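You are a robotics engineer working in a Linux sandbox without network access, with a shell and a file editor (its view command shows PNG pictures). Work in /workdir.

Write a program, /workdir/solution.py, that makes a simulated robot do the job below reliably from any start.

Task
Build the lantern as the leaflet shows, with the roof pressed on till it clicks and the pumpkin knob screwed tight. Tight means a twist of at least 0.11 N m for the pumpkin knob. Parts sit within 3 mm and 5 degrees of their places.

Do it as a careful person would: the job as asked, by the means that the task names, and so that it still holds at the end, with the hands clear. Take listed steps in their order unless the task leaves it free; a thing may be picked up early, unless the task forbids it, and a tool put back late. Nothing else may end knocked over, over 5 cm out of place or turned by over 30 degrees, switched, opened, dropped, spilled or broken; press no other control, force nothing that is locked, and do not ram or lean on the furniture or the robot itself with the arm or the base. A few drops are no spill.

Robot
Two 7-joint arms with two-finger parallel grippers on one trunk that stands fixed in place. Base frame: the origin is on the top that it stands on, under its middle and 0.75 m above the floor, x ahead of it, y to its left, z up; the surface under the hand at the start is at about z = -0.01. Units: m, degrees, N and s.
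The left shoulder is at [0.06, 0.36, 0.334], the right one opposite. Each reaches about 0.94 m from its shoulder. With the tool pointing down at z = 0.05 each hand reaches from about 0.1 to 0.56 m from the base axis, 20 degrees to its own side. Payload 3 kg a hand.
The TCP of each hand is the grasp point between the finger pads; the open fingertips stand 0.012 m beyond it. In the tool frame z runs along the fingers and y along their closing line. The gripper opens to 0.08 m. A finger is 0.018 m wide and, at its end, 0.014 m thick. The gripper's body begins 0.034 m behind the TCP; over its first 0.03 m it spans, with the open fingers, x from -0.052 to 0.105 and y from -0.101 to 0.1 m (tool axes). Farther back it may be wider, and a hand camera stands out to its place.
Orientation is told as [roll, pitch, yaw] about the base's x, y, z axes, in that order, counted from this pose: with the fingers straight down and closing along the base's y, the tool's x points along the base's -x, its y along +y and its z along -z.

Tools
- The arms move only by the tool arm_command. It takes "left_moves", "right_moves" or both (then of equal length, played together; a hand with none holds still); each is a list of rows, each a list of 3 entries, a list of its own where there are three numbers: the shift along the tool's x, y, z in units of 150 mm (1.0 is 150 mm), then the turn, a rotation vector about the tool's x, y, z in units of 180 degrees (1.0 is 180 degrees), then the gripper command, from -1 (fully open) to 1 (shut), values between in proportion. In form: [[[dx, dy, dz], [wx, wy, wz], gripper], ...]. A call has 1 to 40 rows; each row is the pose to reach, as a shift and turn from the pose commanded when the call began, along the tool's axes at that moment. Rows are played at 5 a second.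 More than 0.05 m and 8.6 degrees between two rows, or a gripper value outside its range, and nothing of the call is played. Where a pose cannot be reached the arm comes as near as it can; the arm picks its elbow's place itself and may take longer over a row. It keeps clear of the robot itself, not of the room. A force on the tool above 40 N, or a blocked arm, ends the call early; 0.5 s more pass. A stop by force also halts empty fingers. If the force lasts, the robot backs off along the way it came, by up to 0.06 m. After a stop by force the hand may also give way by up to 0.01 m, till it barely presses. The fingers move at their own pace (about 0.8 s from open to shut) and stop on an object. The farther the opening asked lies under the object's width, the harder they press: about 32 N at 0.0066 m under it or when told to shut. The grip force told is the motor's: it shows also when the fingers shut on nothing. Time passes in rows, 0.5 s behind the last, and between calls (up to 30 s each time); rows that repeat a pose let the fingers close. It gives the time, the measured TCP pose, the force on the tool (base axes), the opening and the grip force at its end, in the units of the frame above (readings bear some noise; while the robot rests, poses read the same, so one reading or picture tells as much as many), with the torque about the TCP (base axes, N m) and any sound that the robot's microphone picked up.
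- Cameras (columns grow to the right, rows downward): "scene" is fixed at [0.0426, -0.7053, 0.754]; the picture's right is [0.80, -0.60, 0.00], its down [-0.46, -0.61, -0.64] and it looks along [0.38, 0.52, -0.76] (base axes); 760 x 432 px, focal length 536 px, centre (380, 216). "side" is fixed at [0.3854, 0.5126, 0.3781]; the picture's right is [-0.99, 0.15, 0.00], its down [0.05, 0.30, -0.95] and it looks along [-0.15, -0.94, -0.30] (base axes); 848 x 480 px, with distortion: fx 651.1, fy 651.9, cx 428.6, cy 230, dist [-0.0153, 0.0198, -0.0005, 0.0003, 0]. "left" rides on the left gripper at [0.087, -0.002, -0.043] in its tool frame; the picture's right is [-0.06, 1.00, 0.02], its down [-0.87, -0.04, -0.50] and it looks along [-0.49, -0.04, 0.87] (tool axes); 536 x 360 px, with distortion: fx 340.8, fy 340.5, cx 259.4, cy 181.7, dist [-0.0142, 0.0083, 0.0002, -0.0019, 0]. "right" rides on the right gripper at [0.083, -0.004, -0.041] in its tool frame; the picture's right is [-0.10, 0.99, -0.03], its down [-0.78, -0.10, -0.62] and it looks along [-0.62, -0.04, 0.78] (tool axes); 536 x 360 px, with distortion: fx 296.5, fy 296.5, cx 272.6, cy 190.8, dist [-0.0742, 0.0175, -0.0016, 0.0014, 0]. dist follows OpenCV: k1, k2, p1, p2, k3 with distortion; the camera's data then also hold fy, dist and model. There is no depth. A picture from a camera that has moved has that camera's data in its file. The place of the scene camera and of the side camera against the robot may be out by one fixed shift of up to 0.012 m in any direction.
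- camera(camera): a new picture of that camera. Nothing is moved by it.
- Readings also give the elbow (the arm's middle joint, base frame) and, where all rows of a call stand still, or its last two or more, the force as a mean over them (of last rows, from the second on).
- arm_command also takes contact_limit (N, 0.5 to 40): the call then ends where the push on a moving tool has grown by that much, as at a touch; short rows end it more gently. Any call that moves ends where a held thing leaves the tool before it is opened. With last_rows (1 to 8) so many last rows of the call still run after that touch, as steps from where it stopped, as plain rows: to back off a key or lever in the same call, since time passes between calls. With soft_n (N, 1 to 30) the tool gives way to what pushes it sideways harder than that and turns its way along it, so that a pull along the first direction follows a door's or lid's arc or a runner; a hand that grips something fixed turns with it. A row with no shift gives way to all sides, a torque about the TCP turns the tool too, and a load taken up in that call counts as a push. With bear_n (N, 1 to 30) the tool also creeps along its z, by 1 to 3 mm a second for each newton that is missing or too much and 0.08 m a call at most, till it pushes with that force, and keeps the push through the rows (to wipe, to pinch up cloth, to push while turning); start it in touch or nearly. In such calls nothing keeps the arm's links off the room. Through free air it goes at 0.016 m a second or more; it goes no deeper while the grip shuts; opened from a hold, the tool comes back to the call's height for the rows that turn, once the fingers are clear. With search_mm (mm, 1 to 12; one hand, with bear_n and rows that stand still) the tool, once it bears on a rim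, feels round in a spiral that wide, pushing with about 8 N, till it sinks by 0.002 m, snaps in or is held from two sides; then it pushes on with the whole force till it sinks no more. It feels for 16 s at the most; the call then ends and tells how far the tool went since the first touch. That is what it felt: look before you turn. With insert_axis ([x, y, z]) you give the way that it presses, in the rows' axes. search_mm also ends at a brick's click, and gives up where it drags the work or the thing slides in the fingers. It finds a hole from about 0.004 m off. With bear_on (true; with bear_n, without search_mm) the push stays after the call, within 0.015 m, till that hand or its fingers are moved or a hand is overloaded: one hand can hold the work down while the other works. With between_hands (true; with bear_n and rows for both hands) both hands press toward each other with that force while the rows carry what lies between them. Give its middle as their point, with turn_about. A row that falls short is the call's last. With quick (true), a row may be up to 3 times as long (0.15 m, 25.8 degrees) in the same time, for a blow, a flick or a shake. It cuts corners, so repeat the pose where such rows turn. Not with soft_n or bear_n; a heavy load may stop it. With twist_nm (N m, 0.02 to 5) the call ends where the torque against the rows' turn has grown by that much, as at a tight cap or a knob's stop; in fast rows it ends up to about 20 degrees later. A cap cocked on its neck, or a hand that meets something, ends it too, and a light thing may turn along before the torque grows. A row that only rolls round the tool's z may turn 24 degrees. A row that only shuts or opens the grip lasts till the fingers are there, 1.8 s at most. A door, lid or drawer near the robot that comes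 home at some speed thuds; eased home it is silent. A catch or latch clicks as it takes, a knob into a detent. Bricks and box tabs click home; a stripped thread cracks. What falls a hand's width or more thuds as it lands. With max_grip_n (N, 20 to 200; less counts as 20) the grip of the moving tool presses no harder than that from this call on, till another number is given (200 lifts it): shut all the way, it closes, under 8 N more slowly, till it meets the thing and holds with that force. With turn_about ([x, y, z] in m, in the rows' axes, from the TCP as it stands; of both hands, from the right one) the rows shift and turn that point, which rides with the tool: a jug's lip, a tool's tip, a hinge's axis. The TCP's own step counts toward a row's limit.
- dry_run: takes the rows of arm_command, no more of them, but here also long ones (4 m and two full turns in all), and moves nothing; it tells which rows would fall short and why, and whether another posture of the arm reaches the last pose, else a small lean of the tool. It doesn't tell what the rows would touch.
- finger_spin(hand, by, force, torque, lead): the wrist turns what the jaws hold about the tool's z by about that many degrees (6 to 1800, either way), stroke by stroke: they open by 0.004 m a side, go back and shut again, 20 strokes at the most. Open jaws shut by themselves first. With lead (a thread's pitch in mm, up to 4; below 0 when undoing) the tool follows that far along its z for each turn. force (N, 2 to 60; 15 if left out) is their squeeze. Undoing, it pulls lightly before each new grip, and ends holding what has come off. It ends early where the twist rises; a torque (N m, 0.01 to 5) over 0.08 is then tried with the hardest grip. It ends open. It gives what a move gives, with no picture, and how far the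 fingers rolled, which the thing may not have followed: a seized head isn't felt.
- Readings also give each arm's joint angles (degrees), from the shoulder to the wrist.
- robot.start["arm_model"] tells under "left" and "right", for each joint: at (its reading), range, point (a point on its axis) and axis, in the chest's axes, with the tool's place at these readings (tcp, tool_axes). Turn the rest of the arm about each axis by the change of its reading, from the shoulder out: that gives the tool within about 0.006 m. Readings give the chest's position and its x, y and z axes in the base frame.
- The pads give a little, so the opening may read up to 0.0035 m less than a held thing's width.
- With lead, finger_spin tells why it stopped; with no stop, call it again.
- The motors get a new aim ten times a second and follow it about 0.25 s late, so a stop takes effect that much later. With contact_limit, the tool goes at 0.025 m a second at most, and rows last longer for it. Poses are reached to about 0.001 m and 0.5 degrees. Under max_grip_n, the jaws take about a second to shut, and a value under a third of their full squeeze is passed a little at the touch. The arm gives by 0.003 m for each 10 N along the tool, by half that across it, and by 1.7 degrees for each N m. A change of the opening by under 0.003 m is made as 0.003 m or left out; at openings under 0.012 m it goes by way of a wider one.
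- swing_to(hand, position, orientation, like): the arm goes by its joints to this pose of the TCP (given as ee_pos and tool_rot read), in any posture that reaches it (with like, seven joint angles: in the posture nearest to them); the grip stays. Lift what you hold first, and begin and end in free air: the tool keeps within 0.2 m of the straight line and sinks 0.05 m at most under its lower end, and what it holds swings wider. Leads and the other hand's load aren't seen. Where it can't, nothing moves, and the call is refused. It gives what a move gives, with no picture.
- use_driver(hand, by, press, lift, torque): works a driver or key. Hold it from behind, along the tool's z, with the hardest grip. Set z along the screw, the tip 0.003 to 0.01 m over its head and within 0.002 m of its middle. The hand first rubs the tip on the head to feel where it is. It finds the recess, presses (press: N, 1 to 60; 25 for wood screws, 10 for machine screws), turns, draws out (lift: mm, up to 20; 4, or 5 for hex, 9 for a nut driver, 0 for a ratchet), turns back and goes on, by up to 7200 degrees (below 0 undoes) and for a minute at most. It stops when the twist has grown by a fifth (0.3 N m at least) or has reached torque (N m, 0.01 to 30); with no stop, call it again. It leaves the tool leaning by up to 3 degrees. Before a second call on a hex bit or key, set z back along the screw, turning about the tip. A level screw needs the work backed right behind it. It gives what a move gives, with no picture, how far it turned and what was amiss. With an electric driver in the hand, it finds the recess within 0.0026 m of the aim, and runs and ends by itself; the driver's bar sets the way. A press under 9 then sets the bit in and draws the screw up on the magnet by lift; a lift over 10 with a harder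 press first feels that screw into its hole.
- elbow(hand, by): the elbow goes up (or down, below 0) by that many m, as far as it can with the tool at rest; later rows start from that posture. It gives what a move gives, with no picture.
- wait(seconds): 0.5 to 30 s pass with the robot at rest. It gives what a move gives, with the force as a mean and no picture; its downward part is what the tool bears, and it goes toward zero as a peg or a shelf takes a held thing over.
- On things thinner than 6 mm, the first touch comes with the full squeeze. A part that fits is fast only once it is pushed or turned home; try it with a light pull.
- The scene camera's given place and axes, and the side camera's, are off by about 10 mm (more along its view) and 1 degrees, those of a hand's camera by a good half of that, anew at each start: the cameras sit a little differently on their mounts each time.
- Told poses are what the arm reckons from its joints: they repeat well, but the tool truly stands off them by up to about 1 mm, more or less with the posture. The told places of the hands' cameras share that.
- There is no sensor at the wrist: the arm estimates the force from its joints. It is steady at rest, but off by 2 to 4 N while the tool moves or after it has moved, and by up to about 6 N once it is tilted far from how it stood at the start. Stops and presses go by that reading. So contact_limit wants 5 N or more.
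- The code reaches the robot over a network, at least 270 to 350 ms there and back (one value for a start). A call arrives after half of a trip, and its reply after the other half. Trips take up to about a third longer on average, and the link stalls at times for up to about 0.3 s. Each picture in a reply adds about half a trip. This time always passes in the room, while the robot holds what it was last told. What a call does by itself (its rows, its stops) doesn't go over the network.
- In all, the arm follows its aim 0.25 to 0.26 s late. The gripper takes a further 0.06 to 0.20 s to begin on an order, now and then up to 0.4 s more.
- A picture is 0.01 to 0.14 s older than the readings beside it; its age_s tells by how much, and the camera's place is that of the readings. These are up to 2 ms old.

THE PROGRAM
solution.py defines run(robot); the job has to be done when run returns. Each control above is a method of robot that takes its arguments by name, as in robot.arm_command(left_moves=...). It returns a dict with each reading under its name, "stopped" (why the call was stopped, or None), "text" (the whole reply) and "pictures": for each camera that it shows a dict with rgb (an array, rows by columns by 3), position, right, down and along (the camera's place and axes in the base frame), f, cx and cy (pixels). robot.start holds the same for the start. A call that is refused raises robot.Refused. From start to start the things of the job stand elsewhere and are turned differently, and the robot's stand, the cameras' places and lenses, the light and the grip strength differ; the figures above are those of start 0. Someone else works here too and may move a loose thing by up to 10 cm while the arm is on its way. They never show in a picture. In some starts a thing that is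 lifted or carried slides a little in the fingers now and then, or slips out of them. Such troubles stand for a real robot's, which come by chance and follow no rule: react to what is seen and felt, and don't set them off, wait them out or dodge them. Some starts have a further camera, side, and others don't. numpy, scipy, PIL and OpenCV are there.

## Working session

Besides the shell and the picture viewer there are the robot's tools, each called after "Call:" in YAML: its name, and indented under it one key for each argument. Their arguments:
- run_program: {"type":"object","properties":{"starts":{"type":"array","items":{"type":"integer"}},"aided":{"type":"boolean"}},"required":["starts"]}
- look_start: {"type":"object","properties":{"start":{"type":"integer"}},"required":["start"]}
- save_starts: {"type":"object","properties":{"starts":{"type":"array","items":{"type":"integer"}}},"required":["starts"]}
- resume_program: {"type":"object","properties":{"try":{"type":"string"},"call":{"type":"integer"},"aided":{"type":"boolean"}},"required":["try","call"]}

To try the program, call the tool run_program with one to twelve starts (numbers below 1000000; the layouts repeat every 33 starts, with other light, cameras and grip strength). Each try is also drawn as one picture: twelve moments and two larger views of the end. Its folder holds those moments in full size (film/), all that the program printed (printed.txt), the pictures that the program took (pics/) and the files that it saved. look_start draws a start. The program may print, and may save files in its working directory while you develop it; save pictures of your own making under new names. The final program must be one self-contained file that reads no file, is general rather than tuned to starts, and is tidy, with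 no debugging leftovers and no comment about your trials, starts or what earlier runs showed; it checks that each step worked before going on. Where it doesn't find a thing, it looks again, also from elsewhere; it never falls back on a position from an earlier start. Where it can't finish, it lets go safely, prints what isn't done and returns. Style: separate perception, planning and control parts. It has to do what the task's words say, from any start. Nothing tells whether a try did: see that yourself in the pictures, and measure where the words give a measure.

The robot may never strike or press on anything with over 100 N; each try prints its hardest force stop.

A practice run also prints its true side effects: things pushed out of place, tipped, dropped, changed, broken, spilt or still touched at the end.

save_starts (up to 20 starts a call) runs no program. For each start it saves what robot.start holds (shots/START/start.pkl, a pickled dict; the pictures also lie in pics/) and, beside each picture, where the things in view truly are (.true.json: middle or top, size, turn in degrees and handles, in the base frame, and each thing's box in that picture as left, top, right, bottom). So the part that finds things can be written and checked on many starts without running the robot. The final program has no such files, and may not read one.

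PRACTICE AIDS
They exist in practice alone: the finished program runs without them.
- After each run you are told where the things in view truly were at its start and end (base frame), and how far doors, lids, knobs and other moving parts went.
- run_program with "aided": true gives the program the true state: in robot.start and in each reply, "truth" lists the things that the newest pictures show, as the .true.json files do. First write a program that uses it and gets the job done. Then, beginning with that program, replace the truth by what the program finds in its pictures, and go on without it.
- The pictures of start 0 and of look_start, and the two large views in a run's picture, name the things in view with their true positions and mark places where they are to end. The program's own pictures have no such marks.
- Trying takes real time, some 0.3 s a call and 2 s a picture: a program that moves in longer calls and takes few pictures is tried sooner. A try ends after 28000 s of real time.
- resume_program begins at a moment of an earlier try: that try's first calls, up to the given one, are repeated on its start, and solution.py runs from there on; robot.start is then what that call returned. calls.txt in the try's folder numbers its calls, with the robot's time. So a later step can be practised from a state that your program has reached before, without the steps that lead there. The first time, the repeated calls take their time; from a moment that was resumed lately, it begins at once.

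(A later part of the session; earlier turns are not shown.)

```bash
cd /workdir && cat src/14_kinematics.py src/15_robot.py src/20_view.py
```

```text
class Kinematics:
    """One arm. Joint vectors follow its Denavit-Hartenberg table, not the readings."""

    UPPER, FORE, CRANK, WRIST, TOOL = 0.316, 0.384, 0.0825, 0.088, 0.207
    CHAIN = ((0, 0, 0), (0, 0, -90), (0, UPPER, 90), (CRANK, 0, 90),
             (-CRANK, FORE, -90), (0, 0, 90), (WRIST, 0, 90))
    ZERO = np.array([0, 0, 0, 0, 0, 180, 0]) * DEG
    FLANGE = pose((0, 0, TOOL), turn(2, np.pi))

    def __init__(self, hand, start):
        model = start["arm_model"][hand]
        self.shoulder = np.add(start["chest position"], model["point"][0])
        mirror = np.sign(model["axis"][0][2])
        self.signs = np.array([mirror, 1, mirror, -1, mirror, -1, mirror])
        ends = self.from_reading(np.transpose(model["range"]))
        self.low, self.high = ends.min(0), ends.max(0)
        self.links = [pose((a, 0, 0), turn(0, twist * DEG)) @ pose((0, 0, d))
                      for a, d, twist in self.CHAIN]

    def from_reading(self, degrees):
        return np.asarray(degrees) * DEG * self.signs + self.ZERO

    def to_reading(self, q):
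        return (q - self.ZERO) * self.signs / DEG

    def frames(self, q):
        """Poses of the seven links and the tool, shaped (..., 8, 4, 4)."""
        frame, out = pose(self.shoulder), []
        for i, link in enumerate(self.links):
            frame = frame @ link @ pose(rot=turn(2, q[..., i]))
            out.append(frame)
        return np.stack(out + [frame @ self.FLANGE], axis=-3)

    def tool(self, q):
        return self.frames(q)[..., 7, :, :]

    def margin(self, q):
        """The angle left to the nearest joint limit."""
        return np.minimum(q - self.low, self.high - q).min(-1)

    def solve(self, tools, step=4 * DEG):
        """All postures for the tool poses, sampled over the last joint: (pose index, joints)."""
        a, d3, d5 = self.CRANK, self.UPPER, self.FORE
        rolls = np.arange(self.low[6] + step / 2, self.high[6], step)
        index = np.repeat(np.arange(len(tools)), len(rolls))
        q7 = np.tile(rolls, len(tools))
        last = (tools @ inverse(self.FLANGE))[index]
        rot6 = last[:, :3, :3] @ turn(2, -q7) @ turn(0, -np.pi / 2)
        to_shoulder = self.shoulder - last[:, :3, 3] + self.WRIST * rot6[:, :, 0]
        v = np.einsum("nij,ni->nj", rot6, to_shoulder)
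        k_cos, k_sin = d3 * d5 - a * a, -a * (d3 + d5)
        bend = ((v ** 2).sum(1) - 2 * a * a - d3 * d3 - d5 * d5) / (2 * np.hypot(k_cos, k_sin))
        q4 = np.arctan2(k_sin, k_cos) - np.arccos(np.clip(bend, -1, 1))
        u, w = a - a * np.cos(q4) - d3 * np.sin(q4), a * np.sin(q4) - d5 - d3 * np.cos(q4)
        ok = (abs(bend) < 1) & (abs(v[:, 2]) < u) & (q4 > self.low[3])
        index, q7, q4, rot6, v, u, w = (x[ok] for x in (index, q7, q4, rot6, v, u, w))
        found = []
        twist = np.arcsin(v[:, 2] / u)
        for q5 in (twist, wrap(np.pi - twist)):
            q6 = np.arctan2(w, u * np.cos(q5)) - np.arctan2(v[:, 1], v[:, 0])
            rot3 = (rot6 @ turn(2, -q6) @ turn(0, -np.pi / 2) @ turn(2, -q5) @ turn(0, np.pi / 2)
                    @ turn(2, -q4) @ turn(0, -np.pi / 2))
            for s in (1, -1):
                found.append(np.stack([np.arctan2(s * rot3[:, 1, 2], s * rot3[:, 0, 2]),
                                       s * np.arccos(np.clip(rot3[:, 2, 2], -1, 1)),
                                       np.arctan2(s * rot3[:, 2, 1], -s * rot3[:, 2, 0]),
                                       q4, q5, q6 % (2 * np.pi), q7], axis=1))
        q, index = np.concatenate(found), np.tile(index, 4)
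        ok = self.margin(q) > 0
        return index[ok], q[ok]

    def follow(self, q, tools, ease=0):
        """The postures nearest to q that reach the tool poses, and whether they do.

        For the first ease rounds the upper arm and the forearm untwist on the way.
        """
        for remaining in range(4 + ease, -1, -1):
            frames = self.frames(q)
            now = frames[:, 7]
            spin = 0.5 * np.cross(now[:, :3, :3], tools[:, :3, :3], axis=1).sum(2)
            error = np.hstack([tools[:, :3, 3] - now[:, :3, 3], spin])
            if not remaining:
                return q, np.linalg.norm(error, axis=1) < MM
            axes = frames[:, :7, :3, 2]
            jac = np.concatenate([np.cross(axes, now[:, None, :3, 3] - frames[:, :7, :3, 3]), axes], 2)
            wish = np.clip(-q, -0.3, 0.3) * (0, 0, 1, 0, 1, 0, 0) * (remaining > 4)
            error -= (wish[:, None] @ jac)[:, 0]
            gram = np.swapaxes(jac, 1, 2) @ jac + 1e-5 * np.eye(6)
            q = q + np.clip(wish + (jac @ np.linalg.solve(gram, error[..., None]))[..., 0], -0.4, 0.4)

    def untwisted(self, q, tools):
        """Other postures for the same tool poses, with the elbow as upright as it goes."""
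        wrists = self.frames(q)[:, 4, :3, 3] - self.shoulder
        seeds = q * (0, 0, 0, 1, 0, 1, 1)
        seeds[:, 0] = np.arctan2(wrists[:, 1], wrists[:, 0])
        return self.follow(seeds, tools, ease=6)[0]


def beads(start, end, radius, count):
    """A row of balls (x, y, z, radius)."""
    return np.column_stack([np.linspace(start, end, count), np.full(count, radius)])


def carried(poses, balls):
    """The balls as they lie under each of the poses."""
    centres = balls[:, :3] @ np.swapaxes(poses[..., :3, :3], -1, -2) + poses[..., None, :3, 3]
    return np.concatenate([centres, np.broadcast_to(balls[:, 3:], centres.shape[:-1] + (1,))], -1)


def between(first, second):
    """The least gap between two sets of balls."""
    a, b = first[..., :3], np.swapaxes(second[..., :3], -1, -2)
    squares = (a * a).sum(-1)[..., None] + (b * b).sum(-2)[..., None, :] - 2 * a @ b
    return (np.sqrt(squares.clip(0)) - first[..., 3:] - second[..., None, :, 3]).min((-1, -2))


def ball_depth(balls, eye, directions):
    """How far the rays run from the eye before they meet a ball (inf: never)."""
    centres = balls[:, :3] - eye
    along = directions @ centres.T
    inside = balls[:, 3] ** 2 - (centres ** 2).sum(1) + along ** 2
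    entry = along - np.sqrt(inside.clip(0))
    return np.where((inside > 0) & (entry > 0.01), entry, np.inf).min(-1)


def tool_pose(reading, hand):
    rot = Rotation.from_euler("xyz", reading[hand + "_tool_rot"], degrees=True).as_matrix()
    return pose(reading[hand + "_ee_pos"], rot @ TOOL_DOWN)


def camera_pose(picture):
    axes = np.stack([picture["right"], picture["down"], picture["along"]], axis=1)
    return pose(picture["position"], Rotation.from_matrix(axes).as_matrix())


POLE = np.vstack([beads((0, 0, 0.12), (-0.25, 0, 0.9), 0.033, 22),
                  beads((-0.24, -0.04, 0.97), (-0.24, 0.04, 0.97), 0.1, 2)])
POLE_FOOT = Shape(turned(BLACK, [(0.06, 0), (0.047, 0.08)]), block(BLACK, (-0.11, 0.068), (-0.04, 0.04), (0.1, 0.124)))
TRUNK = np.vstack([POLE, beads((0, 0, 0.015), (0, 0, 0.075), 0.06, 3),
                   beads((0.04, 0, 0.11), (-0.08, 0, 0.11), 0.042, 4)])


class Arm(Kinematics):
    """An arm with its body as balls."""

    LINKS = [np.vstack(rows) for rows in (
        [beads((0, -0.075, 0), (0, -0.02, 0), 0.06, 2)],
        [beads((0, 0, 0.02), (0, 0, 0.075), 0.06, 2), beads((0, -0.07, 0.03), (0, -0.18, 0), 0.062, 3)],
        [beads((0, 0, -0.1), (0.04, 0.03, -0.04), 0.06, 2), beads((0.082, 0.02, 0), (0.082, 0.06, 0), 0.056, 2)],
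        [beads((0, 0, 0.02), (0, 0, 0.06), 0.056, 2), beads((-0.05, 0.04, 0.025), (-0.082, 0.1, 0), 0.06, 2)],
        [beads((0, 0, -0.22), (0, 0.035, -0.18), 0.056, 2), beads((0, 0.075, -0.14), (0, 0.09, -0.05), 0.04, 3),
         beads((0, 0.04, 0), (0, 0.08, 0), 0.053, 2)],
        [beads((0, 0, 0.008), (0.045, 0, 0), 0.053, 2), beads((0.088, 0.035, 0), (0.088, -0.015, 0), 0.05, 2)])]
    FOOT = np.vstack([beads((0, 0, -0.22), (0, 0, -0.04), 0.062, 6), beads((0, 0, -0.3), (0, 0, -0.26), 0.072, 2),
                      beads((-0.09, 0, -0.3), (-0.04, 0, -0.3), 0.082, 2)])
    KEEP_OUT = np.array([(0.005, 0, -0.21, 0.092), (0.005, 0, -0.29, 0.083)])  # the robot lets no hand in here
    HAND = np.vstack([beads((-0.008, -0.09, -0.046), (-0.008, 0.09, -0.046), 0.013, 13),
                      beads((0.008, -0.09, -0.046), (0.008, 0.09, -0.046), 0.013, 13),
                      beads((0, -0.078, -0.078), (0, 0.078, -0.078), 0.031, 7),
                      beads((0, 0, -0.105), (0, 0, -0.14), 0.047, 2),
                      beads((0, 0.045, -0.127), (0, 0.068, -0.125), 0.027, 2),
                      beads((-0.038, 0, -0.054), (-0.038, 0, -0.074), 0.021, 2)])
    ROUGH_HAND = np.vstack([beads((0, -0.06, -0.07), (0, 0.06, -0.07), 0.052, 3),
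                            beads((0, -0.03, -0.01), (0, 0.03, -0.01), 0.028, 2),
                            beads((0.05, 0, -0.07), (0.095, 0, -0.055), 0.028, 2),
                            beads((0, 0, -0.13), (0, 0.04, -0.125), 0.05, 2)])

    def __init__(self, hand, start):
        super().__init__(hand, start)
        self.outward = np.sign(self.shoulder[1])
        self.bracket = inverse(tool_pose(start, hand)) @ camera_pose(start["pictures"][hand])
        camera = apply(self.bracket, (0, 0, -0.015))
        self.hand = np.vstack([self.HAND, beads((0.04, 0, -0.08), camera, 0.012, 4), beads(camera, camera, 0.023, 1)])
        self.foot = carried(pose(self.shoulder), self.FOOT)
        self.keep_out = carried(pose(self.shoulder), self.KEEP_OUT)
        self.plate = block(BLACK, (-0.16, 0.095), (-0.095, 0.095), (-MM, 0)).skin(0.008) + self.shoulder * (1, 1, 0)

    def gripper(self, opening):
        """The balls of the hand and its fingers, in the tool's frame."""
        tip, root = opening / 2 + 0.007, opening / 2 + 0.013
        return np.vstack([self.hand] + [rows for side in (-1, 1) for rows in (
            beads((0, side * tip, 0.003), (0, side * tip, -0.007), 0.0095, 2),
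            beads((0, side * root, -0.018), (0, side * root, -0.03), 0.014, 2))])

    def balls(self, q, hand=ROUGH_HAND):
        """The balls of the moving links from the shoulder out, then those given for the hand."""
        frames = self.frames(q)
        return np.concatenate([carried(frames[..., i, :, :], balls) for i, balls in enumerate(self.LINKS)]
                              + [carried(frames[..., 7, :, :], hand)], axis=-2)


# ======================================================================================
# PERCEPTION
# ======================================================================================

# colour: (hue, hue tolerance, least saturation, most saturation)
HUES = {ORANGE: (19, 13, 0.62, 2), YELLOW: (47, 13, 0.55, 2), GREEN: (100, 32, 0.38, 2),
        PURPLE: (275, 32, 0.33, 2), CREAM: (50, 30, 0.095, 0.33), GOLD: (42, 22, 0.45, 2),
        WOOD: (27, 15, 0.33, 0.85), VIVID: (0, 360, 0.33, 2)}
GAMMA = 2.2


def likeness(colour, rgb):
    """How much each value, balanced on the table top, looks like the colour: from 0 to 1."""
    hsv = cv2.cvtColor(np.asarray(rgb, np.float32).reshape(1, -1, 3), cv2.COLOR_RGB2HSV)
    hue, saturation, value = np.moveaxis(hsv.reshape(rgb.shape), -1, 0)
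    if colour == BLACK:
        return ramp(value, 0.9, 0.45) * ramp(saturation * value, 0.2, 0.1)
    if colour == STEEL:
        return ramp(value, 0.35, 0.9) * ramp(saturation, 0.35, 0.2)
    middle, tolerance, least, most = HUES[colour]
    return (ramp(abs(wrap(hue - middle, 360)), 1.25 * tolerance, 0.75 * tolerance)
            * ramp(saturation, 0.7 * least, 1.2 * least)
            * ramp(saturation, 1.15 * most, 0.9 * most) * ramp(value, 0.1, 0.22))


def likenesses(colours, rgb):
    """The same with one colour for each row."""
    like = np.zeros(rgb.shape[:-1])
    for colour in np.unique(colours):
        like[colours == colour] = likeness(colour, rgb[colours == colour])
    return like


def sample(image, pixels, how=cv2.INTER_LINEAR):
    """The image's values at an array of (column, row) pairs."""
    flat = np.asarray(pixels, np.float32).reshape(-1, 2)
    grid = np.pad(flat, ((0, -len(flat) % 256 or 256), (0, 0))).reshape(-1, 256, 2)
    values = cv2.remap(image, grid, None, how, borderMode=cv2.BORDER_REPLICATE)
    return values.reshape((-1,) + image.shape[2:])[:len(flat)].reshape(pixels.shape[:-1] + image.shape[2:])


class View:
    """A picture of a hand's camera, undistorted and balanced so that the table top is (1, 1, 1)."""

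    COARSE = 4

    def __init__(self, picture, hand, stance, bracket, robot_balls):
        told = camera_pose(picture)
        self.hand, self.stance, self.bracket = hand, stance, bracket
        self.lens = np.array([[picture["f"], 0, picture["cx"] - 0.5],
                              [0, picture.get("fy", picture["f"]), picture["cy"] - 0.5], [0, 0, 1]])
        self.height, self.width = picture["rgb"].shape[:2]
        maps = cv2.initUndistortRectifyMap(self.lens, np.asarray(picture.get("dist", np.zeros(5)), float),
                                           None, self.lens, (self.width, self.height), cv2.CV_32FC1)
        raw = cv2.remap(np.asarray(picture["rgb"], np.uint8), *maps, cv2.INTER_CUBIC,
                        borderMode=cv2.BORDER_REPLICATE)
        pixels = self.grid(self.COARSE)
        self.robot_depth = ball_depth(robot_balls, told[:3, 3], unit(self.rays(told, pixels))).astype(np.float32)
        white = self._table_colour(sample(cv2.blur(raw, (3, 3)), pixels).astype(np.float32),
                                   self.on_level(told, pixels, 0.0))
        self.light = cv2.GaussianBlur((raw / white) ** GAMMA, (0, 0), 0.6)

    def _table_colour(self, colours, spots):
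        top = colours.max(-1)
        grey = (np.ptp(colours, axis=-1) < 0.3 * top) & (top > 0.55 * np.percentile(top, 80))
        table = (grey & np.isinf(self.robot_depth)
                 & (abs(spots[..., 0] - 0.22) < 0.2) & (abs(spots[..., 1]) < 0.9))
        chosen = next(m for m in (table, grey, top >= 0) if m.sum() > 300)
        return np.median(colours[chosen], axis=0).clip(10)

    def grid(self, step):
        return np.stack(np.meshgrid(np.arange(0, self.width, step), np.arange(0, self.height, step)), -1)

    def colours(self, pixels):
        return sample(self.light, pixels) ** (1 / GAMMA)

    def project(self, camera, points):
        """Pixels of the points, and whether they lie in the picture with no robot in the way."""
        local = (points - camera[:3, 3]) @ camera[:3, :3]
        pixels = local[..., :2] / np.maximum(local[..., 2:], 0.01) * np.diag(self.lens)[:2] + self.lens[:2, 2]
        free = sample(self.robot_depth, pixels / self.COARSE, cv2.INTER_NEAREST) > np.linalg.norm(local, axis=-1)
        return pixels, (free & (local[..., 2] > 0.02) & (pixels > 3).all(-1)
                        & (pixels < (self.width - 4, self.height - 4)).all(-1))

    def rays(self, camera, pixels):
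        plane = (pixels - self.lens[:2, 2]) / np.diag(self.lens)[:2]
        return plane @ camera[:3, :2].T + camera[:3, 2]

    def on_level(self, camera, pixels, z):
        rays = self.rays(camera, pixels)
        return camera[:3, 3] + rays * (z - camera[2, 3]) / np.minimum(rays[..., 2:], -0.01)

    def borders(self, pixels, normals, colours, reach):
        """Looks along each normal for the border of the colour inside: (offset, confidence)."""
        steps = np.arange(-reach - 3, reach + 3.1, 0.5)
        line = pixels[:, None] + steps[:, None] * normals[:, None]
        across = (normals[:, ::-1] * (1.2, -1.2))[:, None]
        profile = sample(self.light, np.stack([line - across, line, line + across])).mean(0)
        like = likenesses(colours, profile ** (1 / GAMMA))
        profile[colours == ORANGE] *= (0.3, 1, 1.5)  # on orange, red changes as much with the shading
        slope = np.linalg.norm(profile[:, 6:-4] - profile[:, 4:-6], axis=2)
        before, here, after = slope[:, :-2], slope[:, 1:-1], slope[:, 2:]
        faint = 0.01 + 0.1 * np.linalg.norm(profile[:, 6:-6], axis=2)
        contrast = np.maximum(like[:, 1:-11], like[:, 3:-9]) - np.minimum(like[:, 9:-3], like[:, 11:-1])
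        strength = ramp(contrast, 0.05, 0.5) * here / (here + faint) * ((here >= before) & (here > after))
        best = (strength * np.exp(-0.7 * (steps[6:-6] / reach) ** 2)).argmax(1)
        before, here, after, strength = (x[np.arange(len(best)), best] for x in (before, here, after, strength))
        fine = 0.25 * (after - before) / np.maximum(2 * here - before - after, 1e-6)
        return steps[6:-6][best] + fine.clip(-0.5, 0.5), strength
```

```bash
cd /workdir && cat src/22_belief.py src/24_search.py
```

```text
def spread(x, y, z, roll=0.0, pitch=0.0, yaw=0.0):
    """The doubt about a pose in its own axes, from millimetres and degrees."""
    return np.array([x * MM, y * MM, z * MM, roll * DEG, pitch * DEG, yaw * DEG])


class Belief:
    """Uncertain poses, each given in its parent's frame, with their joint covariance.

    Its nodes are the table, the parts, each hand's camera mount (named as the hand)
    and the stances: where a tool truly stood when a picture was taken.
    """

    def __init__(self, poses=(), parents=(), cov=np.zeros((0, 0))):
        self.poses, self.parents, self.cov = dict(poses), dict(parents), cov.copy()

    def copy(self):
        return Belief(self.poses, self.parents, self.cov)

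    def parts(self):
        return [node for node in self.poses if node in SHAPES]

    def rows(self, node):
        return 6 * list(self.poses).index(node) + np.arange(6)

    def put(self, node, parent, local, doubt):
        if node in self.poses:
            self.drop(node)
        self.poses[node], self.parents[node] = local, parent
        self.cov = np.pad(self.cov, (0, 6))
        self.loosen(node, doubt)

    def drop(self, node):
        rows = self.rows(node)
        self.cov = np.delete(np.delete(self.cov, rows, 0), rows, 1)
        del self.poses[node], self.parents[node]

    def loosen(self, node, doubt):
        rows = self.rows(node)
        self.cov[rows, rows] += doubt ** 2

    def inherit(self, node, source, share):
        """Lets a share of the source's error be part of the node's error too."""
        self.cov[self.rows(node)] += share * self.cov[self.rows(source)]
        self.cov[:, self.rows(node)] += share * self.cov[:, self.rows(source)]

    def chain(self, node):
        return [] if node is None else self.chain(self.parents[node]) + [node]

    def children(self, node):
        return [part for part in self.parts() if self.parents[part] == node]

    def place(self, node):
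        parent = self.parents[node]
        return self.poses[node] if parent is None else self.place(parent) @ self.poses[node]

    def camera(self, view):
        return self.poses[view.stance] @ view.bracket @ self.poses[view.hand]


def visible_outline(belief, view, name, spacing=4):
    """A part's colour borders as the view should show them, in the part's frame."""
    shape, place, camera = SHAPES[name], belief.place(name), belief.camera(view)
    eye = apply(inverse(place), camera[:3, 3])
    pixel = np.linalg.norm(eye - shape.middle) / view.lens[0, 0]
    points, outward, colours = shape.outline(eye, spacing * pixel, 1.5 * pixel)
    shown = view.project(camera, apply(place, points))[1]
    for cover in belief.parts():
        if cover != name and shown.any():
            relative = inverse(belief.place(cover)) @ place
            beside = points[shown] + 1.5 * pixel * outward[shown]
            shown[shown] = ~(SHAPES[cover].hides(apply(relative, eye), apply(relative, points[shown]))
                             | SHAPES[cover].hides(apply(relative, eye), apply(relative, beside)))
    return points[shown], outward[shown], colours[shown]


def in_view(belief, view, name):
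    shape = SHAPES[name]
    corners = np.array(list(itertools.product(*zip(shape.low, shape.middle, shape.high))))
    return view.project(belief.camera(view), apply(belief.place(name), corners))[1].mean()


def edge_terms(belief, view, name, outline, reach):
    """Misfit in pixels, confidence, and the misfit's slope along the state, for each border point."""
    place, camera = belief.place(name), belief.camera(view)
    points, outward = apply(place, outline[0]), outline[1] @ place[:3, :3].T
    seen, normal = apply(inverse(camera), points), (outward @ camera[:3, :3])[:, :2]
    misfit, confidence = view.borders(view.project(camera, points)[0], unit(normal), outline[2], reach)
    slopes = np.zeros((len(points), len(belief.cov)))
    movers = [(node, belief.place(node), 1) for node in belief.chain(name)]
    for node, frame, sign in movers + [(view.stance, belief.poses[view.stance], -1), (view.hand, camera, -1)]:
        along = outward @ frame[:3, :3]
        slopes[:, belief.rows(node)] += sign * np.hstack([along, np.cross(apply(inverse(frame), points), along)])
    return misfit, confidence, slopes * (view.lens[0, 0] / seen[:, 2] / np.linalg.norm(normal, axis=1))[:, None]


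def fit(prior, views, names, reaches=(8, 5, 3, 2, 2)):
    """Moves the belief until the parts' outlines lie on the edges in the views.

    Returns the new belief and, for each part, an array with a row for each view:
    the number of border points that were confirmed and the number that were looked for.
    """
    belief, size = prior.copy(), len(prior.cov)
    step = np.zeros(size)
    for count, reach in enumerate(reaches):
        if count in (0, len(reaches) - 2):
            outlines = {(k, name): visible_outline(belief, view, name)
                        for k, view in enumerate(views) for name in names if in_view(belief, view, name)}
        stiffness, pull = np.zeros((size, size)), np.zeros(size)
        tally = {name: np.zeros((len(views), 2)) for name in names}
        for (k, name), outline in outlines.items():
            if len(outline[0]):
                misfit, confidence, slopes = edge_terms(belief, views[k], name, outline, reach)
                tally[name][k] = ((confidence > 0.15) & (abs(misfit) < 1.3)).sum(), len(misfit)
                weight = confidence / (1 + (4 * misfit / reach) ** 2)
                if belief.parents[name] == "table":
                    weight[outline[0][:, 2] < MM] *= 0.2  # the contact shadow blurs a part's foot
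                weight /= 0.5 + weight.sum() / 80  # errors along one outline are not independent
                stiffness += slopes.T @ (slopes * weight[:, None])
                pull += slopes.T @ (weight * misfit)
        belief.cov = np.linalg.solve(np.eye(size) + prior.cov @ stiffness, prior.cov)
        step = belief.cov @ (pull + stiffness @ step)
        belief.poses = {node: local @ nudge(move)
                        for (node, local), move in zip(prior.poses.items(), step.reshape(-1, 6))}
    belief.cov = (belief.cov + belief.cov.T) / 2
    return belief, tally


def support(counts):
    """The share of an outline that was confirmed; a handful of points counts for little."""
    confirmed, sought = np.reshape(counts, (-1, 2)).sum(0)
    return confirmed / (sought + 5)


# What gives a part away from afar: colours, the height at which they show, and their patch's size.
CUES = {"frame": ((GOLD, 0.02, 0.016), (BLACK, 0.014, 0.035)),
        "holder": tuple((colour, 0.055, 0.06) for colour in PANES.values()),
        "roof": ((BLACK, 0.015, 0.035),), "candle": ((CREAM, 0.035, 0.014),), "knob": ((ORANGE, 0.013, 0.011),)}
SYMMETRY = {"frame": 4, "roof": 4, "candle": 24, "knob": 24, "holder": 2, **dict.fromkeys(PANES, 2)}
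IN_HOLDER = spread(1.5, 0.7, 0.7, 5, 0.3, 0.7)
CONFIRMED = 0.55


def on_table(name):
    return spread(6, 6, 0.2, yaw=6 * (SYMMETRY[name] < 24))


def table_grid(corners, cell, z):
    xs, ys = (np.arange(low, high, cell) for low, high in np.transpose(corners))
    return np.stack(np.meshgrid(xs, ys, [z], indexing="ij"), -1)[:, :, 0]


def colour_at(belief, views, colour, points):
    """How much the points show the colour, as a mean over the views that see them."""
    total, count = np.zeros((2,) + points.shape[:-1])
    for view in views:
        pixels, shown = view.project(belief.camera(view), points)
        if shown.any():
            total[shown] += likeness(colour, view.colours(pixels[shown]))
            count += shown
    return total / np.maximum(count, min(2, len(views)))


def likely_spots(belief, views, name, count, cell=0.005):
    """The places on the table that have the most of the part's colours in a patch of its size."""
    grid = table_grid(TABLE, cell, belief.place("table")[2, 3])
    cue = 1.0
    for colour, height, size in CUES[name]:
        like = colour_at(belief, views, colour, grid + height * UP)
        patch, around = (ndimage.gaussian_filter(like, k * size / cell) for k in (1, 1.8))
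        cue = cue * (patch - around).clip(0)
    peaks = (cue == ndimage.maximum_filter(cue, 9)) & (cue > 0.1 * cue.max())
    return grid[peaks][np.argsort(-cue[peaks])[:count]]


def nearest_views(belief, views, spot, count):
    """The views that show the place best."""
    ring = spot + turn(2, np.arange(8) * np.pi / 4) @ (0.04, 0, 0.03)
    merit = np.array([view.project(belief.camera(view), ring)[1].mean() ** 2
                      / np.linalg.norm(belief.camera(view)[:3, 3] - spot) for view in views])
    return [views[k] for k in np.argsort(-merit)[:count] if merit[k] > 0]


def best_overlay(belief, views, shape, guesses):
    """The guessed pose, and shift of it, whose outline best divides the shape's colours from others."""
    span = 0.35 * shape.radius + 0.005
    shifts = table_grid([(-span, -span), (span, span)], span / 6.5, 0.0).reshape(-1, 3)
    scores = np.zeros((len(guesses), len(shifts)))
    for (k, guess), view in itertools.product(enumerate(guesses), views):
        camera = belief.camera(view)
        rim = span / 8
        points, outward, colours = shape.outline(apply(inverse(guess), camera[:3, 3]), shape.radius / 8, rim)
        sides = apply(guess, [points - rim * outward, points + rim * outward])
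        pixels, shown = view.project(camera, np.swapaxes(sides, 0, 1)[:, :, None] + shifts)
        like = likenesses(colours, view.colours(pixels))
        scores[k] += ((like[:, 0] - like[:, 1]) * shown.all(1)).mean(0)
    k, shift = np.unravel_index(scores.argmax(), scores.shape)
    return shifted(guesses[k], shifts[shift])


def fill_holder(belief, views, panes):
    """Puts each pane into the holder's slot that shows its colour."""
    upper_half = np.array(list(itertools.product(np.linspace(-0.04, 0.04, 7), (-0.003, 0.003), (0.06, 0.072))))
    spots = np.array([apply(belief.place("holder") @ slot, upper_half) for slot in HOLDER_SLOTS])
    match = np.array([colour_at(belief, views, PANES[pane], spots).mean(1) for pane in panes])
    for pane, slot in zip(panes, linear_sum_assignment(-match)[1]):
        belief.put(pane, "holder", HOLDER_SLOTS[slot], IN_HOLDER)


def group_of(belief, name):
    """The part with all that it carries: their names, and one shape for them."""
    if name not in belief.poses:
        return ([name, *PANES], FULL_HOLDER) if name == "holder" else ([name], SHAPES[name])
    group, back = [part for part in belief.parts() if name in belief.chain(part)], inverse(belief.place(name))
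    return group, Shape(*(Solid(solid.colour, apply(back @ belief.place(part), solid.corners))
                          for part in group for solid in SHAPES[part].solids))


def find(prior, views, name):
    """Searches the table for a part. Returns the belief with it, or None."""
    group, shape = group_of(prior, name)
    spots, yaws = likely_spots(prior, views, name, 10), np.arange(0, 2 * np.pi / SYMMETRY[name], 15 * DEG)
    if name in prior.poses and len(group) > 1:
        spots = prior.place(name)[:3, 3] + table_grid([(-0.1, -0.1), (0.11, 0.11)], 0.066, 0.0).reshape(-1, 3)
        yaws = yaw_of(prior.place(name)) + np.arange(-3, 4) * 15 * DEG
    taken, found = [prior.place(part)[:3, 3] for part in prior.children("table") if part != name], []
    for spot in spots:
        near = nearest_views(prior, views, spot, 5)
        if not near or any(np.linalg.norm(spot - place) < 0.03 for place in taken):
            continue
        guess = best_overlay(prior, near[:3], shape, pose(spot, turn(2, yaws)))
        belief = prior.copy()
        belief.put(name, "table", inverse(belief.place("table")) @ guess, on_table(name))
        if name == "holder" and name not in prior.poses:
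            fill_holder(belief, near, list(PANES))
        elif name == "holder":
            for pane in belief.children(name):
                belief.loosen(pane, IN_HOLDER)
        belief, tally = fit(belief, near, group, (10, 7, 4, 2, 2))
        if max(in_view(belief, view, name) for view in near) > 0.75:
            found.append((np.mean([support(counts) for counts in tally.values() if counts.any()] or [0]), belief))
    share, belief = max(found, key=lambda entry: entry[0], default=(0, None))
    DEBUG("find", name, [entry[0] for entry in found])
    return belief if share > CONFIRMED else None
```

```bash
cd /workdir && cat src/26_relief.py src/28_scene.py src/30_space.py
```

```text
def texture(view):
    """The picture at half size with its shading taken out."""
    small = cv2.pyrDown(view.light) ** (1 / GAMMA)
    return small - cv2.GaussianBlur(small, (0, 0), 3)


def stereo_points(belief, view, partners, levels):
    """The view's edges in space, where two partner views agree on their height."""
    def pooled(a, b):
        return cv2.blur(cv2.transform(a * b, np.ones((1, 3))), (7, 7))

    camera, pixels, own = belief.camera(view), view.grid(2), texture(view)
    half, energy = np.diag([0.5, 0.5, 1.0]), pooled(own, own)
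    rays = camera[:3, :3] @ np.linalg.inv(half @ view.lens)
    match = np.zeros((len(partners) + 1, len(levels)) + own.shape[:2], np.float32)
    for k, partner in enumerate(partners):
        there, image = belief.camera(partner), texture(partner)
        for i, z in enumerate(levels):
            plane = np.eye(3) + np.outer(camera[:3, 3] - there[:3, 3], UP) / (z - camera[2, 3])
            moved = cv2.warpPerspective(image, half @ partner.lens @ there[:3, :3].T @ plane @ rays,
                                        own.shape[1::-1], flags=cv2.INTER_LINEAR | cv2.WARP_INVERSE_MAP)
            match[k, i] = 2 * pooled(own, moved) / (energy + pooled(moved, moved) + 0.001)
    match = np.sort(match, axis=0)[-2:].mean(0)
    heights, top = levels[match.argmax(0)], match.max(0)
    rival = np.where(abs(levels[:, None, None] - heights) > 0.025, match, -1).max(0)
    slope = np.sqrt((np.array(np.gradient(own, axis=(0, 1))) ** 2).sum((0, 3)))
    free = sample(cv2.erode(view.robot_depth, np.ones((5, 5))), pixels / view.COARSE, cv2.INTER_NEAREST) > 1
    sure = (top > 0.7) & (rival < top - 0.15) & free & (slope > 0.4 * cv2.dilate(slope, np.ones((11, 11))))
    return view.on_level(camera, pixels[sure], heights[sure, None])


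def find_board(points, level, rng):
    """The largest leaning board among the points: (points on all of its face, which points it explains)."""
    trios = points[rng.integers(len(points), size=(600, 1)).repeat(3, 1)]
    trios[:, 1:] = points[cKDTree(points).query(trios[:, 1:] + rng.normal(0, 0.06, (600, 2, 3)))[1]]
    normals = unit(np.cross(trios[:, 1] - trios[:, 0], trios[:, 2] - trios[:, 0]))
    close = abs(points @ normals.T - (normals * trios[:, 0]).sum(1)) < 0.004
    on = close[:, (close.sum(0) * (abs(abs(normals[:, 2]) - 0.6) < 0.15)).argmax()]
    for _ in range(3):
        if on.sum() < 80:
            return None
        middle = points[on].mean(0)
        normal = np.linalg.svd(points[on] - middle, full_matrices=False)[2][2]
        across = unit(np.cross(normal, UP))
        side, off = (points - middle) @ across, abs((points - middle) @ normal)
        marks = np.sort(side[off < 0.005])
        run = max(np.split(marks, np.flatnonzero(np.diff(marks) > 0.07) + 1), key=len)
        on = (off < 0.005) & (side >= run[0]) & (side <= run[-1])
    nearby = (off < 0.02) & (side > run[0] - 0.01) & (side < run[-1] + 0.01)
    if np.ptp(run) < 0.1 or on.sum() < 0.6 * nearby.sum() or abs(normal[2]) > 0.8:
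        return None
    rise = np.cross(normal, across)
    sides, heights = np.meshgrid(np.arange(run[0], run[-1], 0.008), np.arange(level, TALLEST, 0.007))
    face = middle + sides.reshape(-1, 1) * across + (heights.reshape(-1, 1) - middle[2]) * rise / rise[2]
    return face, nearby


def map_clutter(belief, views, robot_balls, rng):
    """Points on all that stands on the table besides the parts and the robot.

    Leaflets are completed to their full height. Other things count as twice as tall
    as they are seen to be, since thin rods on top of them may have been missed.
    """
    level = belief.place("table")[2, 3]
    levels = level + 0.5 - 1 / np.linspace(1 / 0.51, 1 / (0.5 - TALLEST), 90)
    points = np.vstack([stereo_points(belief, view, [v for v in views[max(k - 2, 0):k + 3]
                                                     if v is not view and v.hand == view.hand], levels)
                        for k, view in enumerate(views)])
    points = points[points[:, 2] > level + 0.007]
    points = points[cKDTree(points).query(points, 12)[0][:, -1] < 0.012]
    points = thinned(points, 0.005)
    points = points[between(np.pad(points, ((0, 0), (0, 1)))[:, None], robot_balls) > 0.025]
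    for part in belief.parts():
        local = apply(inverse(belief.place(part)), points)
        points = points[((local < SHAPES[part].low - 0.018) | (local > SHAPES[part].high + 0.018)).any(1)]
    faces = []
    while len(points) > 150 and (board := find_board(points, level, rng)):
        faces.append(board[0])
        points = points[~board[1]]
    columns = [points + np.outer(points[:, 2] - level, UP) * share for share in np.linspace(-0.5, 1, 7)]
    return np.vstack(faces + [thinned(np.vstack(columns), 0.008)])


class Scene:
    """What is known about the table: where the parts are and what else stands there."""

    STANCE = spread(0.5, 0.5, 0.5, 0.08, 0.08, 0.08)
    SLIP = spread(2, 0.1, 2, 0.2, 3, 0.2)
    SEATED = spread(0.5, 0.5, 3, 0.7, 0.7, 0.5)

    def __init__(self):
        self.belief, self.stances, self.serial = Belief(), {}, itertools.count()
        self.clutter, self.homes = np.zeros((0, 3)), {}
        self.belief.put("table", None, pose((0, 0, -0.005)), spread(0, 0, 8))
        for hand in HANDS:
            self.belief.put(hand, None, pose(), spread(4, 4, 5, 0.5, 0.5, 0.5))

    def level(self):
        return self.belief.place("table")[2, 3]

    def seat(self, name):
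        return self.belief.place(SEATS[name][0]) @ SEATS[name][1]

    def base_of(self, name):
        """The thing on the table that carries the part, or the part itself."""
        return self.belief.chain(name)[1]

    def held(self, hand):
        """The part in this hand, if any."""
        holds = hand in self.stances and self.belief.parents.get("grip") == self.stances[hand][0]
        return self.belief.children("grip")[0] if holds else None

    def grasp(self, name):
        """The tool's pose in the frame of the part that it holds."""
        return inverse(self.belief.poses["grip"] @ self.belief.poses[name])

    def stand(self, hand, q, told):
        """Notes a hand's posture. The error of its told pose changes as far as the posture does."""
        belief, node = self.belief, next(self.serial)
        if hand in self.stances:
            old, old_q, old_told = self.stances[hand]
            share = np.exp(-np.linalg.norm(q - old_q) / (200 * DEG) - 0.01)
            error = inverse(old_told) @ belief.poses[old]
            kept = nudge(share * np.append(error[:3, 3], rot_log(error[:3, :3])))
            belief.put(node, None, told @ kept, self.STANCE * np.sqrt(1 - share ** 2))
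            belief.inherit(node, old, share)
            belief.parents = {child: node if parent == old else parent for child, parent in belief.parents.items()}
        else:
            belief.put(node, None, told, self.STANCE)
        self.stances[hand] = node, q, told
        return node

    def take(self, hand, name, grasp):
        self.belief.put("grip", self.stances[hand][0], pose(), self.SLIP)
        self.belief.put(name, "grip", inverse(grasp), spread(0.2, 0.2, 0.2, yaw=5 * (name == "roof")))

    def leave(self, name, parent, local):
        """Notes that the held part now stands on the table or in another part."""
        self.belief.put(name, parent, local, on_table(name) if parent == "table" else self.SEATED)
        self.belief.drop("grip")

    def unsettle(self, name, scale=1.0):
        """Allows for the part to have slipped in the fingers or to have been nudged."""
        parent = self.belief.parents[name]
        if parent == "grip":
            self.belief.loosen("grip", scale * self.SLIP)
            self.belief.loosen(name, scale * spread(0, 0, 0, yaw=4 * (name == "roof")))
        else:
            self.belief.loosen(self.base_of(name), scale * 0.3 * on_table(self.base_of(name)))
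            if parent != "table":
                self.belief.loosen(name, min(scale, 1) * (IN_HOLDER if parent == "holder" else self.SEATED))

    def update(self, views, names):
        """Takes in the views. Returns those of the named parts that they do not confirm."""
        for scale, reaches in ((0, (12, 8, 5, 3, 2, 2)), (3, (30, 22, 15, 10, 6, 3, 2, 2))):
            for name in names:
                self.unsettle(name, scale)
            belief, tally = fit(self.belief, views, self.belief.parts(), reaches)
            confirmed = [part for part, counts in tally.items() if support(counts) > CONFIRMED]
            DEBUG("update", views, belief, tally, names)
            if set(names) <= set(confirmed):
                break
        if any(counts[:, 1].sum() > 20 for part, counts in tally.items() if part not in confirmed):
            belief = fit(self.belief, views, confirmed, reaches)[0]
        self.belief = belief
        return [name for name in names if name not in confirmed]

    def search(self, views, name):
        """Looks for a part anywhere on the table."""
        belief = find(self.belief, views, name)
        if belief:
            self.belief, self.homes[name] = belief, belief.place(name)[:3, 3]
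        return belief is not None

    def forget_old_stances(self):
        current = [stance[0] for stance in self.stances.values()]
        for node in [node for node in self.belief.poses if isinstance(node, int) and node not in current]:
            self.belief.drop(node)

    def obstacles(self, without=()):
        """Points on everything, but for the given nodes and what they carry."""
        belief = self.belief
        return np.vstack([self.clutter] + [apply(belief.place(part), SHAPES[part].skin) for part in belief.parts()
                                           if not set(belief.chain(part)) & set(without)])


# ======================================================================================
# PLANNING
# ======================================================================================

def crowding(room, least, plenty):
    """A cost that is 0 with plenty of room, 1 with the least, and infinite below that."""
    return np.where(room < least, np.inf, ramp(room, plenty, least) ** 2)


def best_of_each(index, cost, count):
    """Positions of the cheapest finite entries for each value of the index."""
    order = np.lexsort((cost, index))
    rank = np.arange(len(order)) - np.searchsorted(index[order], index[order])
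    return order[(rank < count) & np.isfinite(cost[order])]


def joint_steps(start, end, step=3 * DEG):
    return np.linspace(start, end, int(abs(end - start).max() / step) + 2)


class Space:
    """Where one arm can go with the given balls on its tool, among points on the things and balls of the robot."""

    PLENTY = 0.04

    def __init__(self, arm, tool_balls, points, level, fixed_balls):
        self.arm, self.tool_balls, self.level, self.fixed = arm, tool_balls, level, fixed_balls
        self.tree = cKDTree(points, balanced_tree=False)
        self.top = points[:, 2].max(initial=level)

    def gaps(self, balls):
        """The gap between each ball and the table with the things on it."""
        gaps = np.minimum(balls[..., 2] - balls[..., 3] - self.level, self.PLENTY)
        low = balls[..., 2] - balls[..., 3] < self.top + self.PLENTY
        for chosen in (low & (balls[..., 3] < 0.025), low & (balls[..., 3] >= 0.025)):
            if chosen.any():
                near = balls[chosen]
                distance = self.tree.query(near[:, :3], eps=0.02,
                                           distance_upper_bound=near[:, 3].max() + self.PLENTY)[0]
                gaps[chosen] = np.minimum(gaps[chosen], distance - near[:, 3])
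        return gaps

    def hand_room(self, tools):
        """The gap round the hand. The small balls are the fingertips, which need less of it."""
        balls = carried(tools, self.tool_balls)
        return np.minimum((self.gaps(balls) * np.where(balls[..., 3] < 0.01, 3, 1)).min(-1),
                          between(balls, np.vstack([self.fixed, self.arm.keep_out])))

    def arm_room(self, q):
        """The gap between the links and everything else, the arm's own hand included."""
        balls = self.arm.balls(q)
        shoulder, links, forearm = balls[..., :7, :], balls[..., 7:26, :], balls[..., 15:26, :]
        return np.min([self.gaps(links).min(-1), between(links, self.fixed), between(forearm, self.arm.foot),
                       between(balls[..., 20:, :], shoulder),
                       (np.minimum(balls[..., :2] - FENCE[0], FENCE[1] - balls[..., :2])
                        - balls[..., 3:]).min((-1, -2))], axis=0)

    def awkwardness(self, q, roll=0.0):
        """The cost of a posture by itself; the last joint is to have that much roll to spare."""
        margins = np.minimum(q - self.arm.low, self.arm.high - q)
        margins[..., 6] -= roll
        return (crowding(margins, 1.5 * DEG, 20 * DEG).sum(-1) + crowding(-q[..., 3], 33 * DEG, 60 * DEG)
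                + 0.25 * (q[..., 2] ** 2 + q[..., 4] ** 2))

    def reach(self, tracks, roll=0.0):
        """The cost of each track of tool poses, and the postures along it."""
        room = self.hand_room(tracks[:, -1])
        room[room > 0] = self.hand_room(tracks[room > 0]).min(1)
        crowded = 2 * crowding(room, 0.002, 0.025)
        live = np.flatnonzero(np.isfinite(crowded))
        index, q = self.arm.solve(tracks[live, -1])
        eased = best_of_each(index, abs(q[:, 4]), 1)
        q = np.vstack([q, self.arm.untwisted(q[eased], tracks[live[index[eased]], -1])])
        index, cost = live[np.append(index, index[eased])], self.awkwardness(q, roll)
        postures = np.repeat(q[:, None], tracks.shape[1], axis=1)
        for k in reversed(range(tracks.shape[1])):
            kept = best_of_each(index, cost, 24 if k == tracks.shape[1] - 1 else 6)
            index, cost, postures = index[kept], cost[kept], postures[kept]
            q, reached = self.arm.follow(postures[:, k], tracks[index, k])
            here = self.awkwardness(q, roll) + crowding(self.arm_room(q), 0.012, self.PLENTY)
            postures[:, :k + 1], cost = q[:, None], np.maximum(cost, np.where(reached, here, np.inf))
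        kept = best_of_each(index, cost, 1)
        costs, best = np.full(len(tracks), np.inf), np.zeros(tracks.shape[:2] + (7,))
        costs[index[kept]], best[index[kept]] = cost[kept], postures[kept]
        return costs + crowded, best

    def swing_room(self, q):
        return np.minimum(self.arm_room(q), self.hand_room(self.arm.tool(q)))

    def route(self, start, goal, rng):
        """Postures to swing through, ending with the goal; None where no way is found."""
        ends = np.array([start, goal])
        end_rooms = self.swing_room(ends) - 0.002

        def clear(q):
            away = np.linalg.norm(q[:, None] - ends, axis=2)
            return self.swing_room(q) >= np.minimum((end_rooms + 0.03 * away).min(1), 0.025)

        def joined(a, b):
            q = joint_steps(a, b)
            return bool(clear(q[len(q) // 8::len(q) // 4 + 1]).all() and clear(q).all())

        if joined(start, goal):
            return [goal]
        low, high = self.arm.low + 10 * DEG, self.arm.high - 10 * DEG
        high[3] = -45 * DEG
        outbound, inbound = [], []
        for scatter in (10, 15, 20, 25, 30, 40, 50, 60):
            stops = start + rng.random((60, 1)) * (goal - start) + rng.normal(0, scatter * DEG, (60, 7))
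            stops = stops.clip(low, high)
            stops = stops[clear(stops)]
            for stop in sorted(stops, key=lambda q: np.linalg.norm(q - ends, axis=1).sum()):
                leaves, arrives = joined(start, stop), joined(stop, goal)
                if leaves and arrives:
                    return [stop, goal]
                pairs = [(stop, q) for q in inbound[-8:]] * leaves + [(q, stop) for q in outbound[-8:]] * arrives
                for pair in pairs:
                    if joined(*pair):
                        return [*pair, goal]
                outbound += [stop] * leaves
                inbound += [stop] * arrives
        return None


def looking(eyes, target, downs):
    """Camera poses at the eyes that face the target, with the picture's down as near as can be to downs."""
    along = unit(target - eyes)
    right = unit(np.cross(downs, along))
    return pose(eyes, np.stack([right, np.cross(along, right), along], axis=-1))


def survey_poses(arm):
    """Tool poses on a zigzag round the arm's foot, from the middle outward, looking down."""
    bearings = arm.outward * np.linspace(-75, 93, 13) * DEG
    radial = turn(2, bearings)[:, :, 0]
    outer = (np.arange(len(bearings)) % 2)[:, None]
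    foot = arm.shoulder * (1, 1, 0)
    eyes, targets = foot + (0.26 + 0.07 * outer) * radial + 0.48 * UP, foot + (0.29 + 0.24 * outer) * radial
    over_table = (targets[:, 1] > TABLE[0, 1]) & (targets[:, 1] < TABLE[1, 1])
    return looking(eyes, targets, radial)[over_table] @ inverse(arm.bracket)
```

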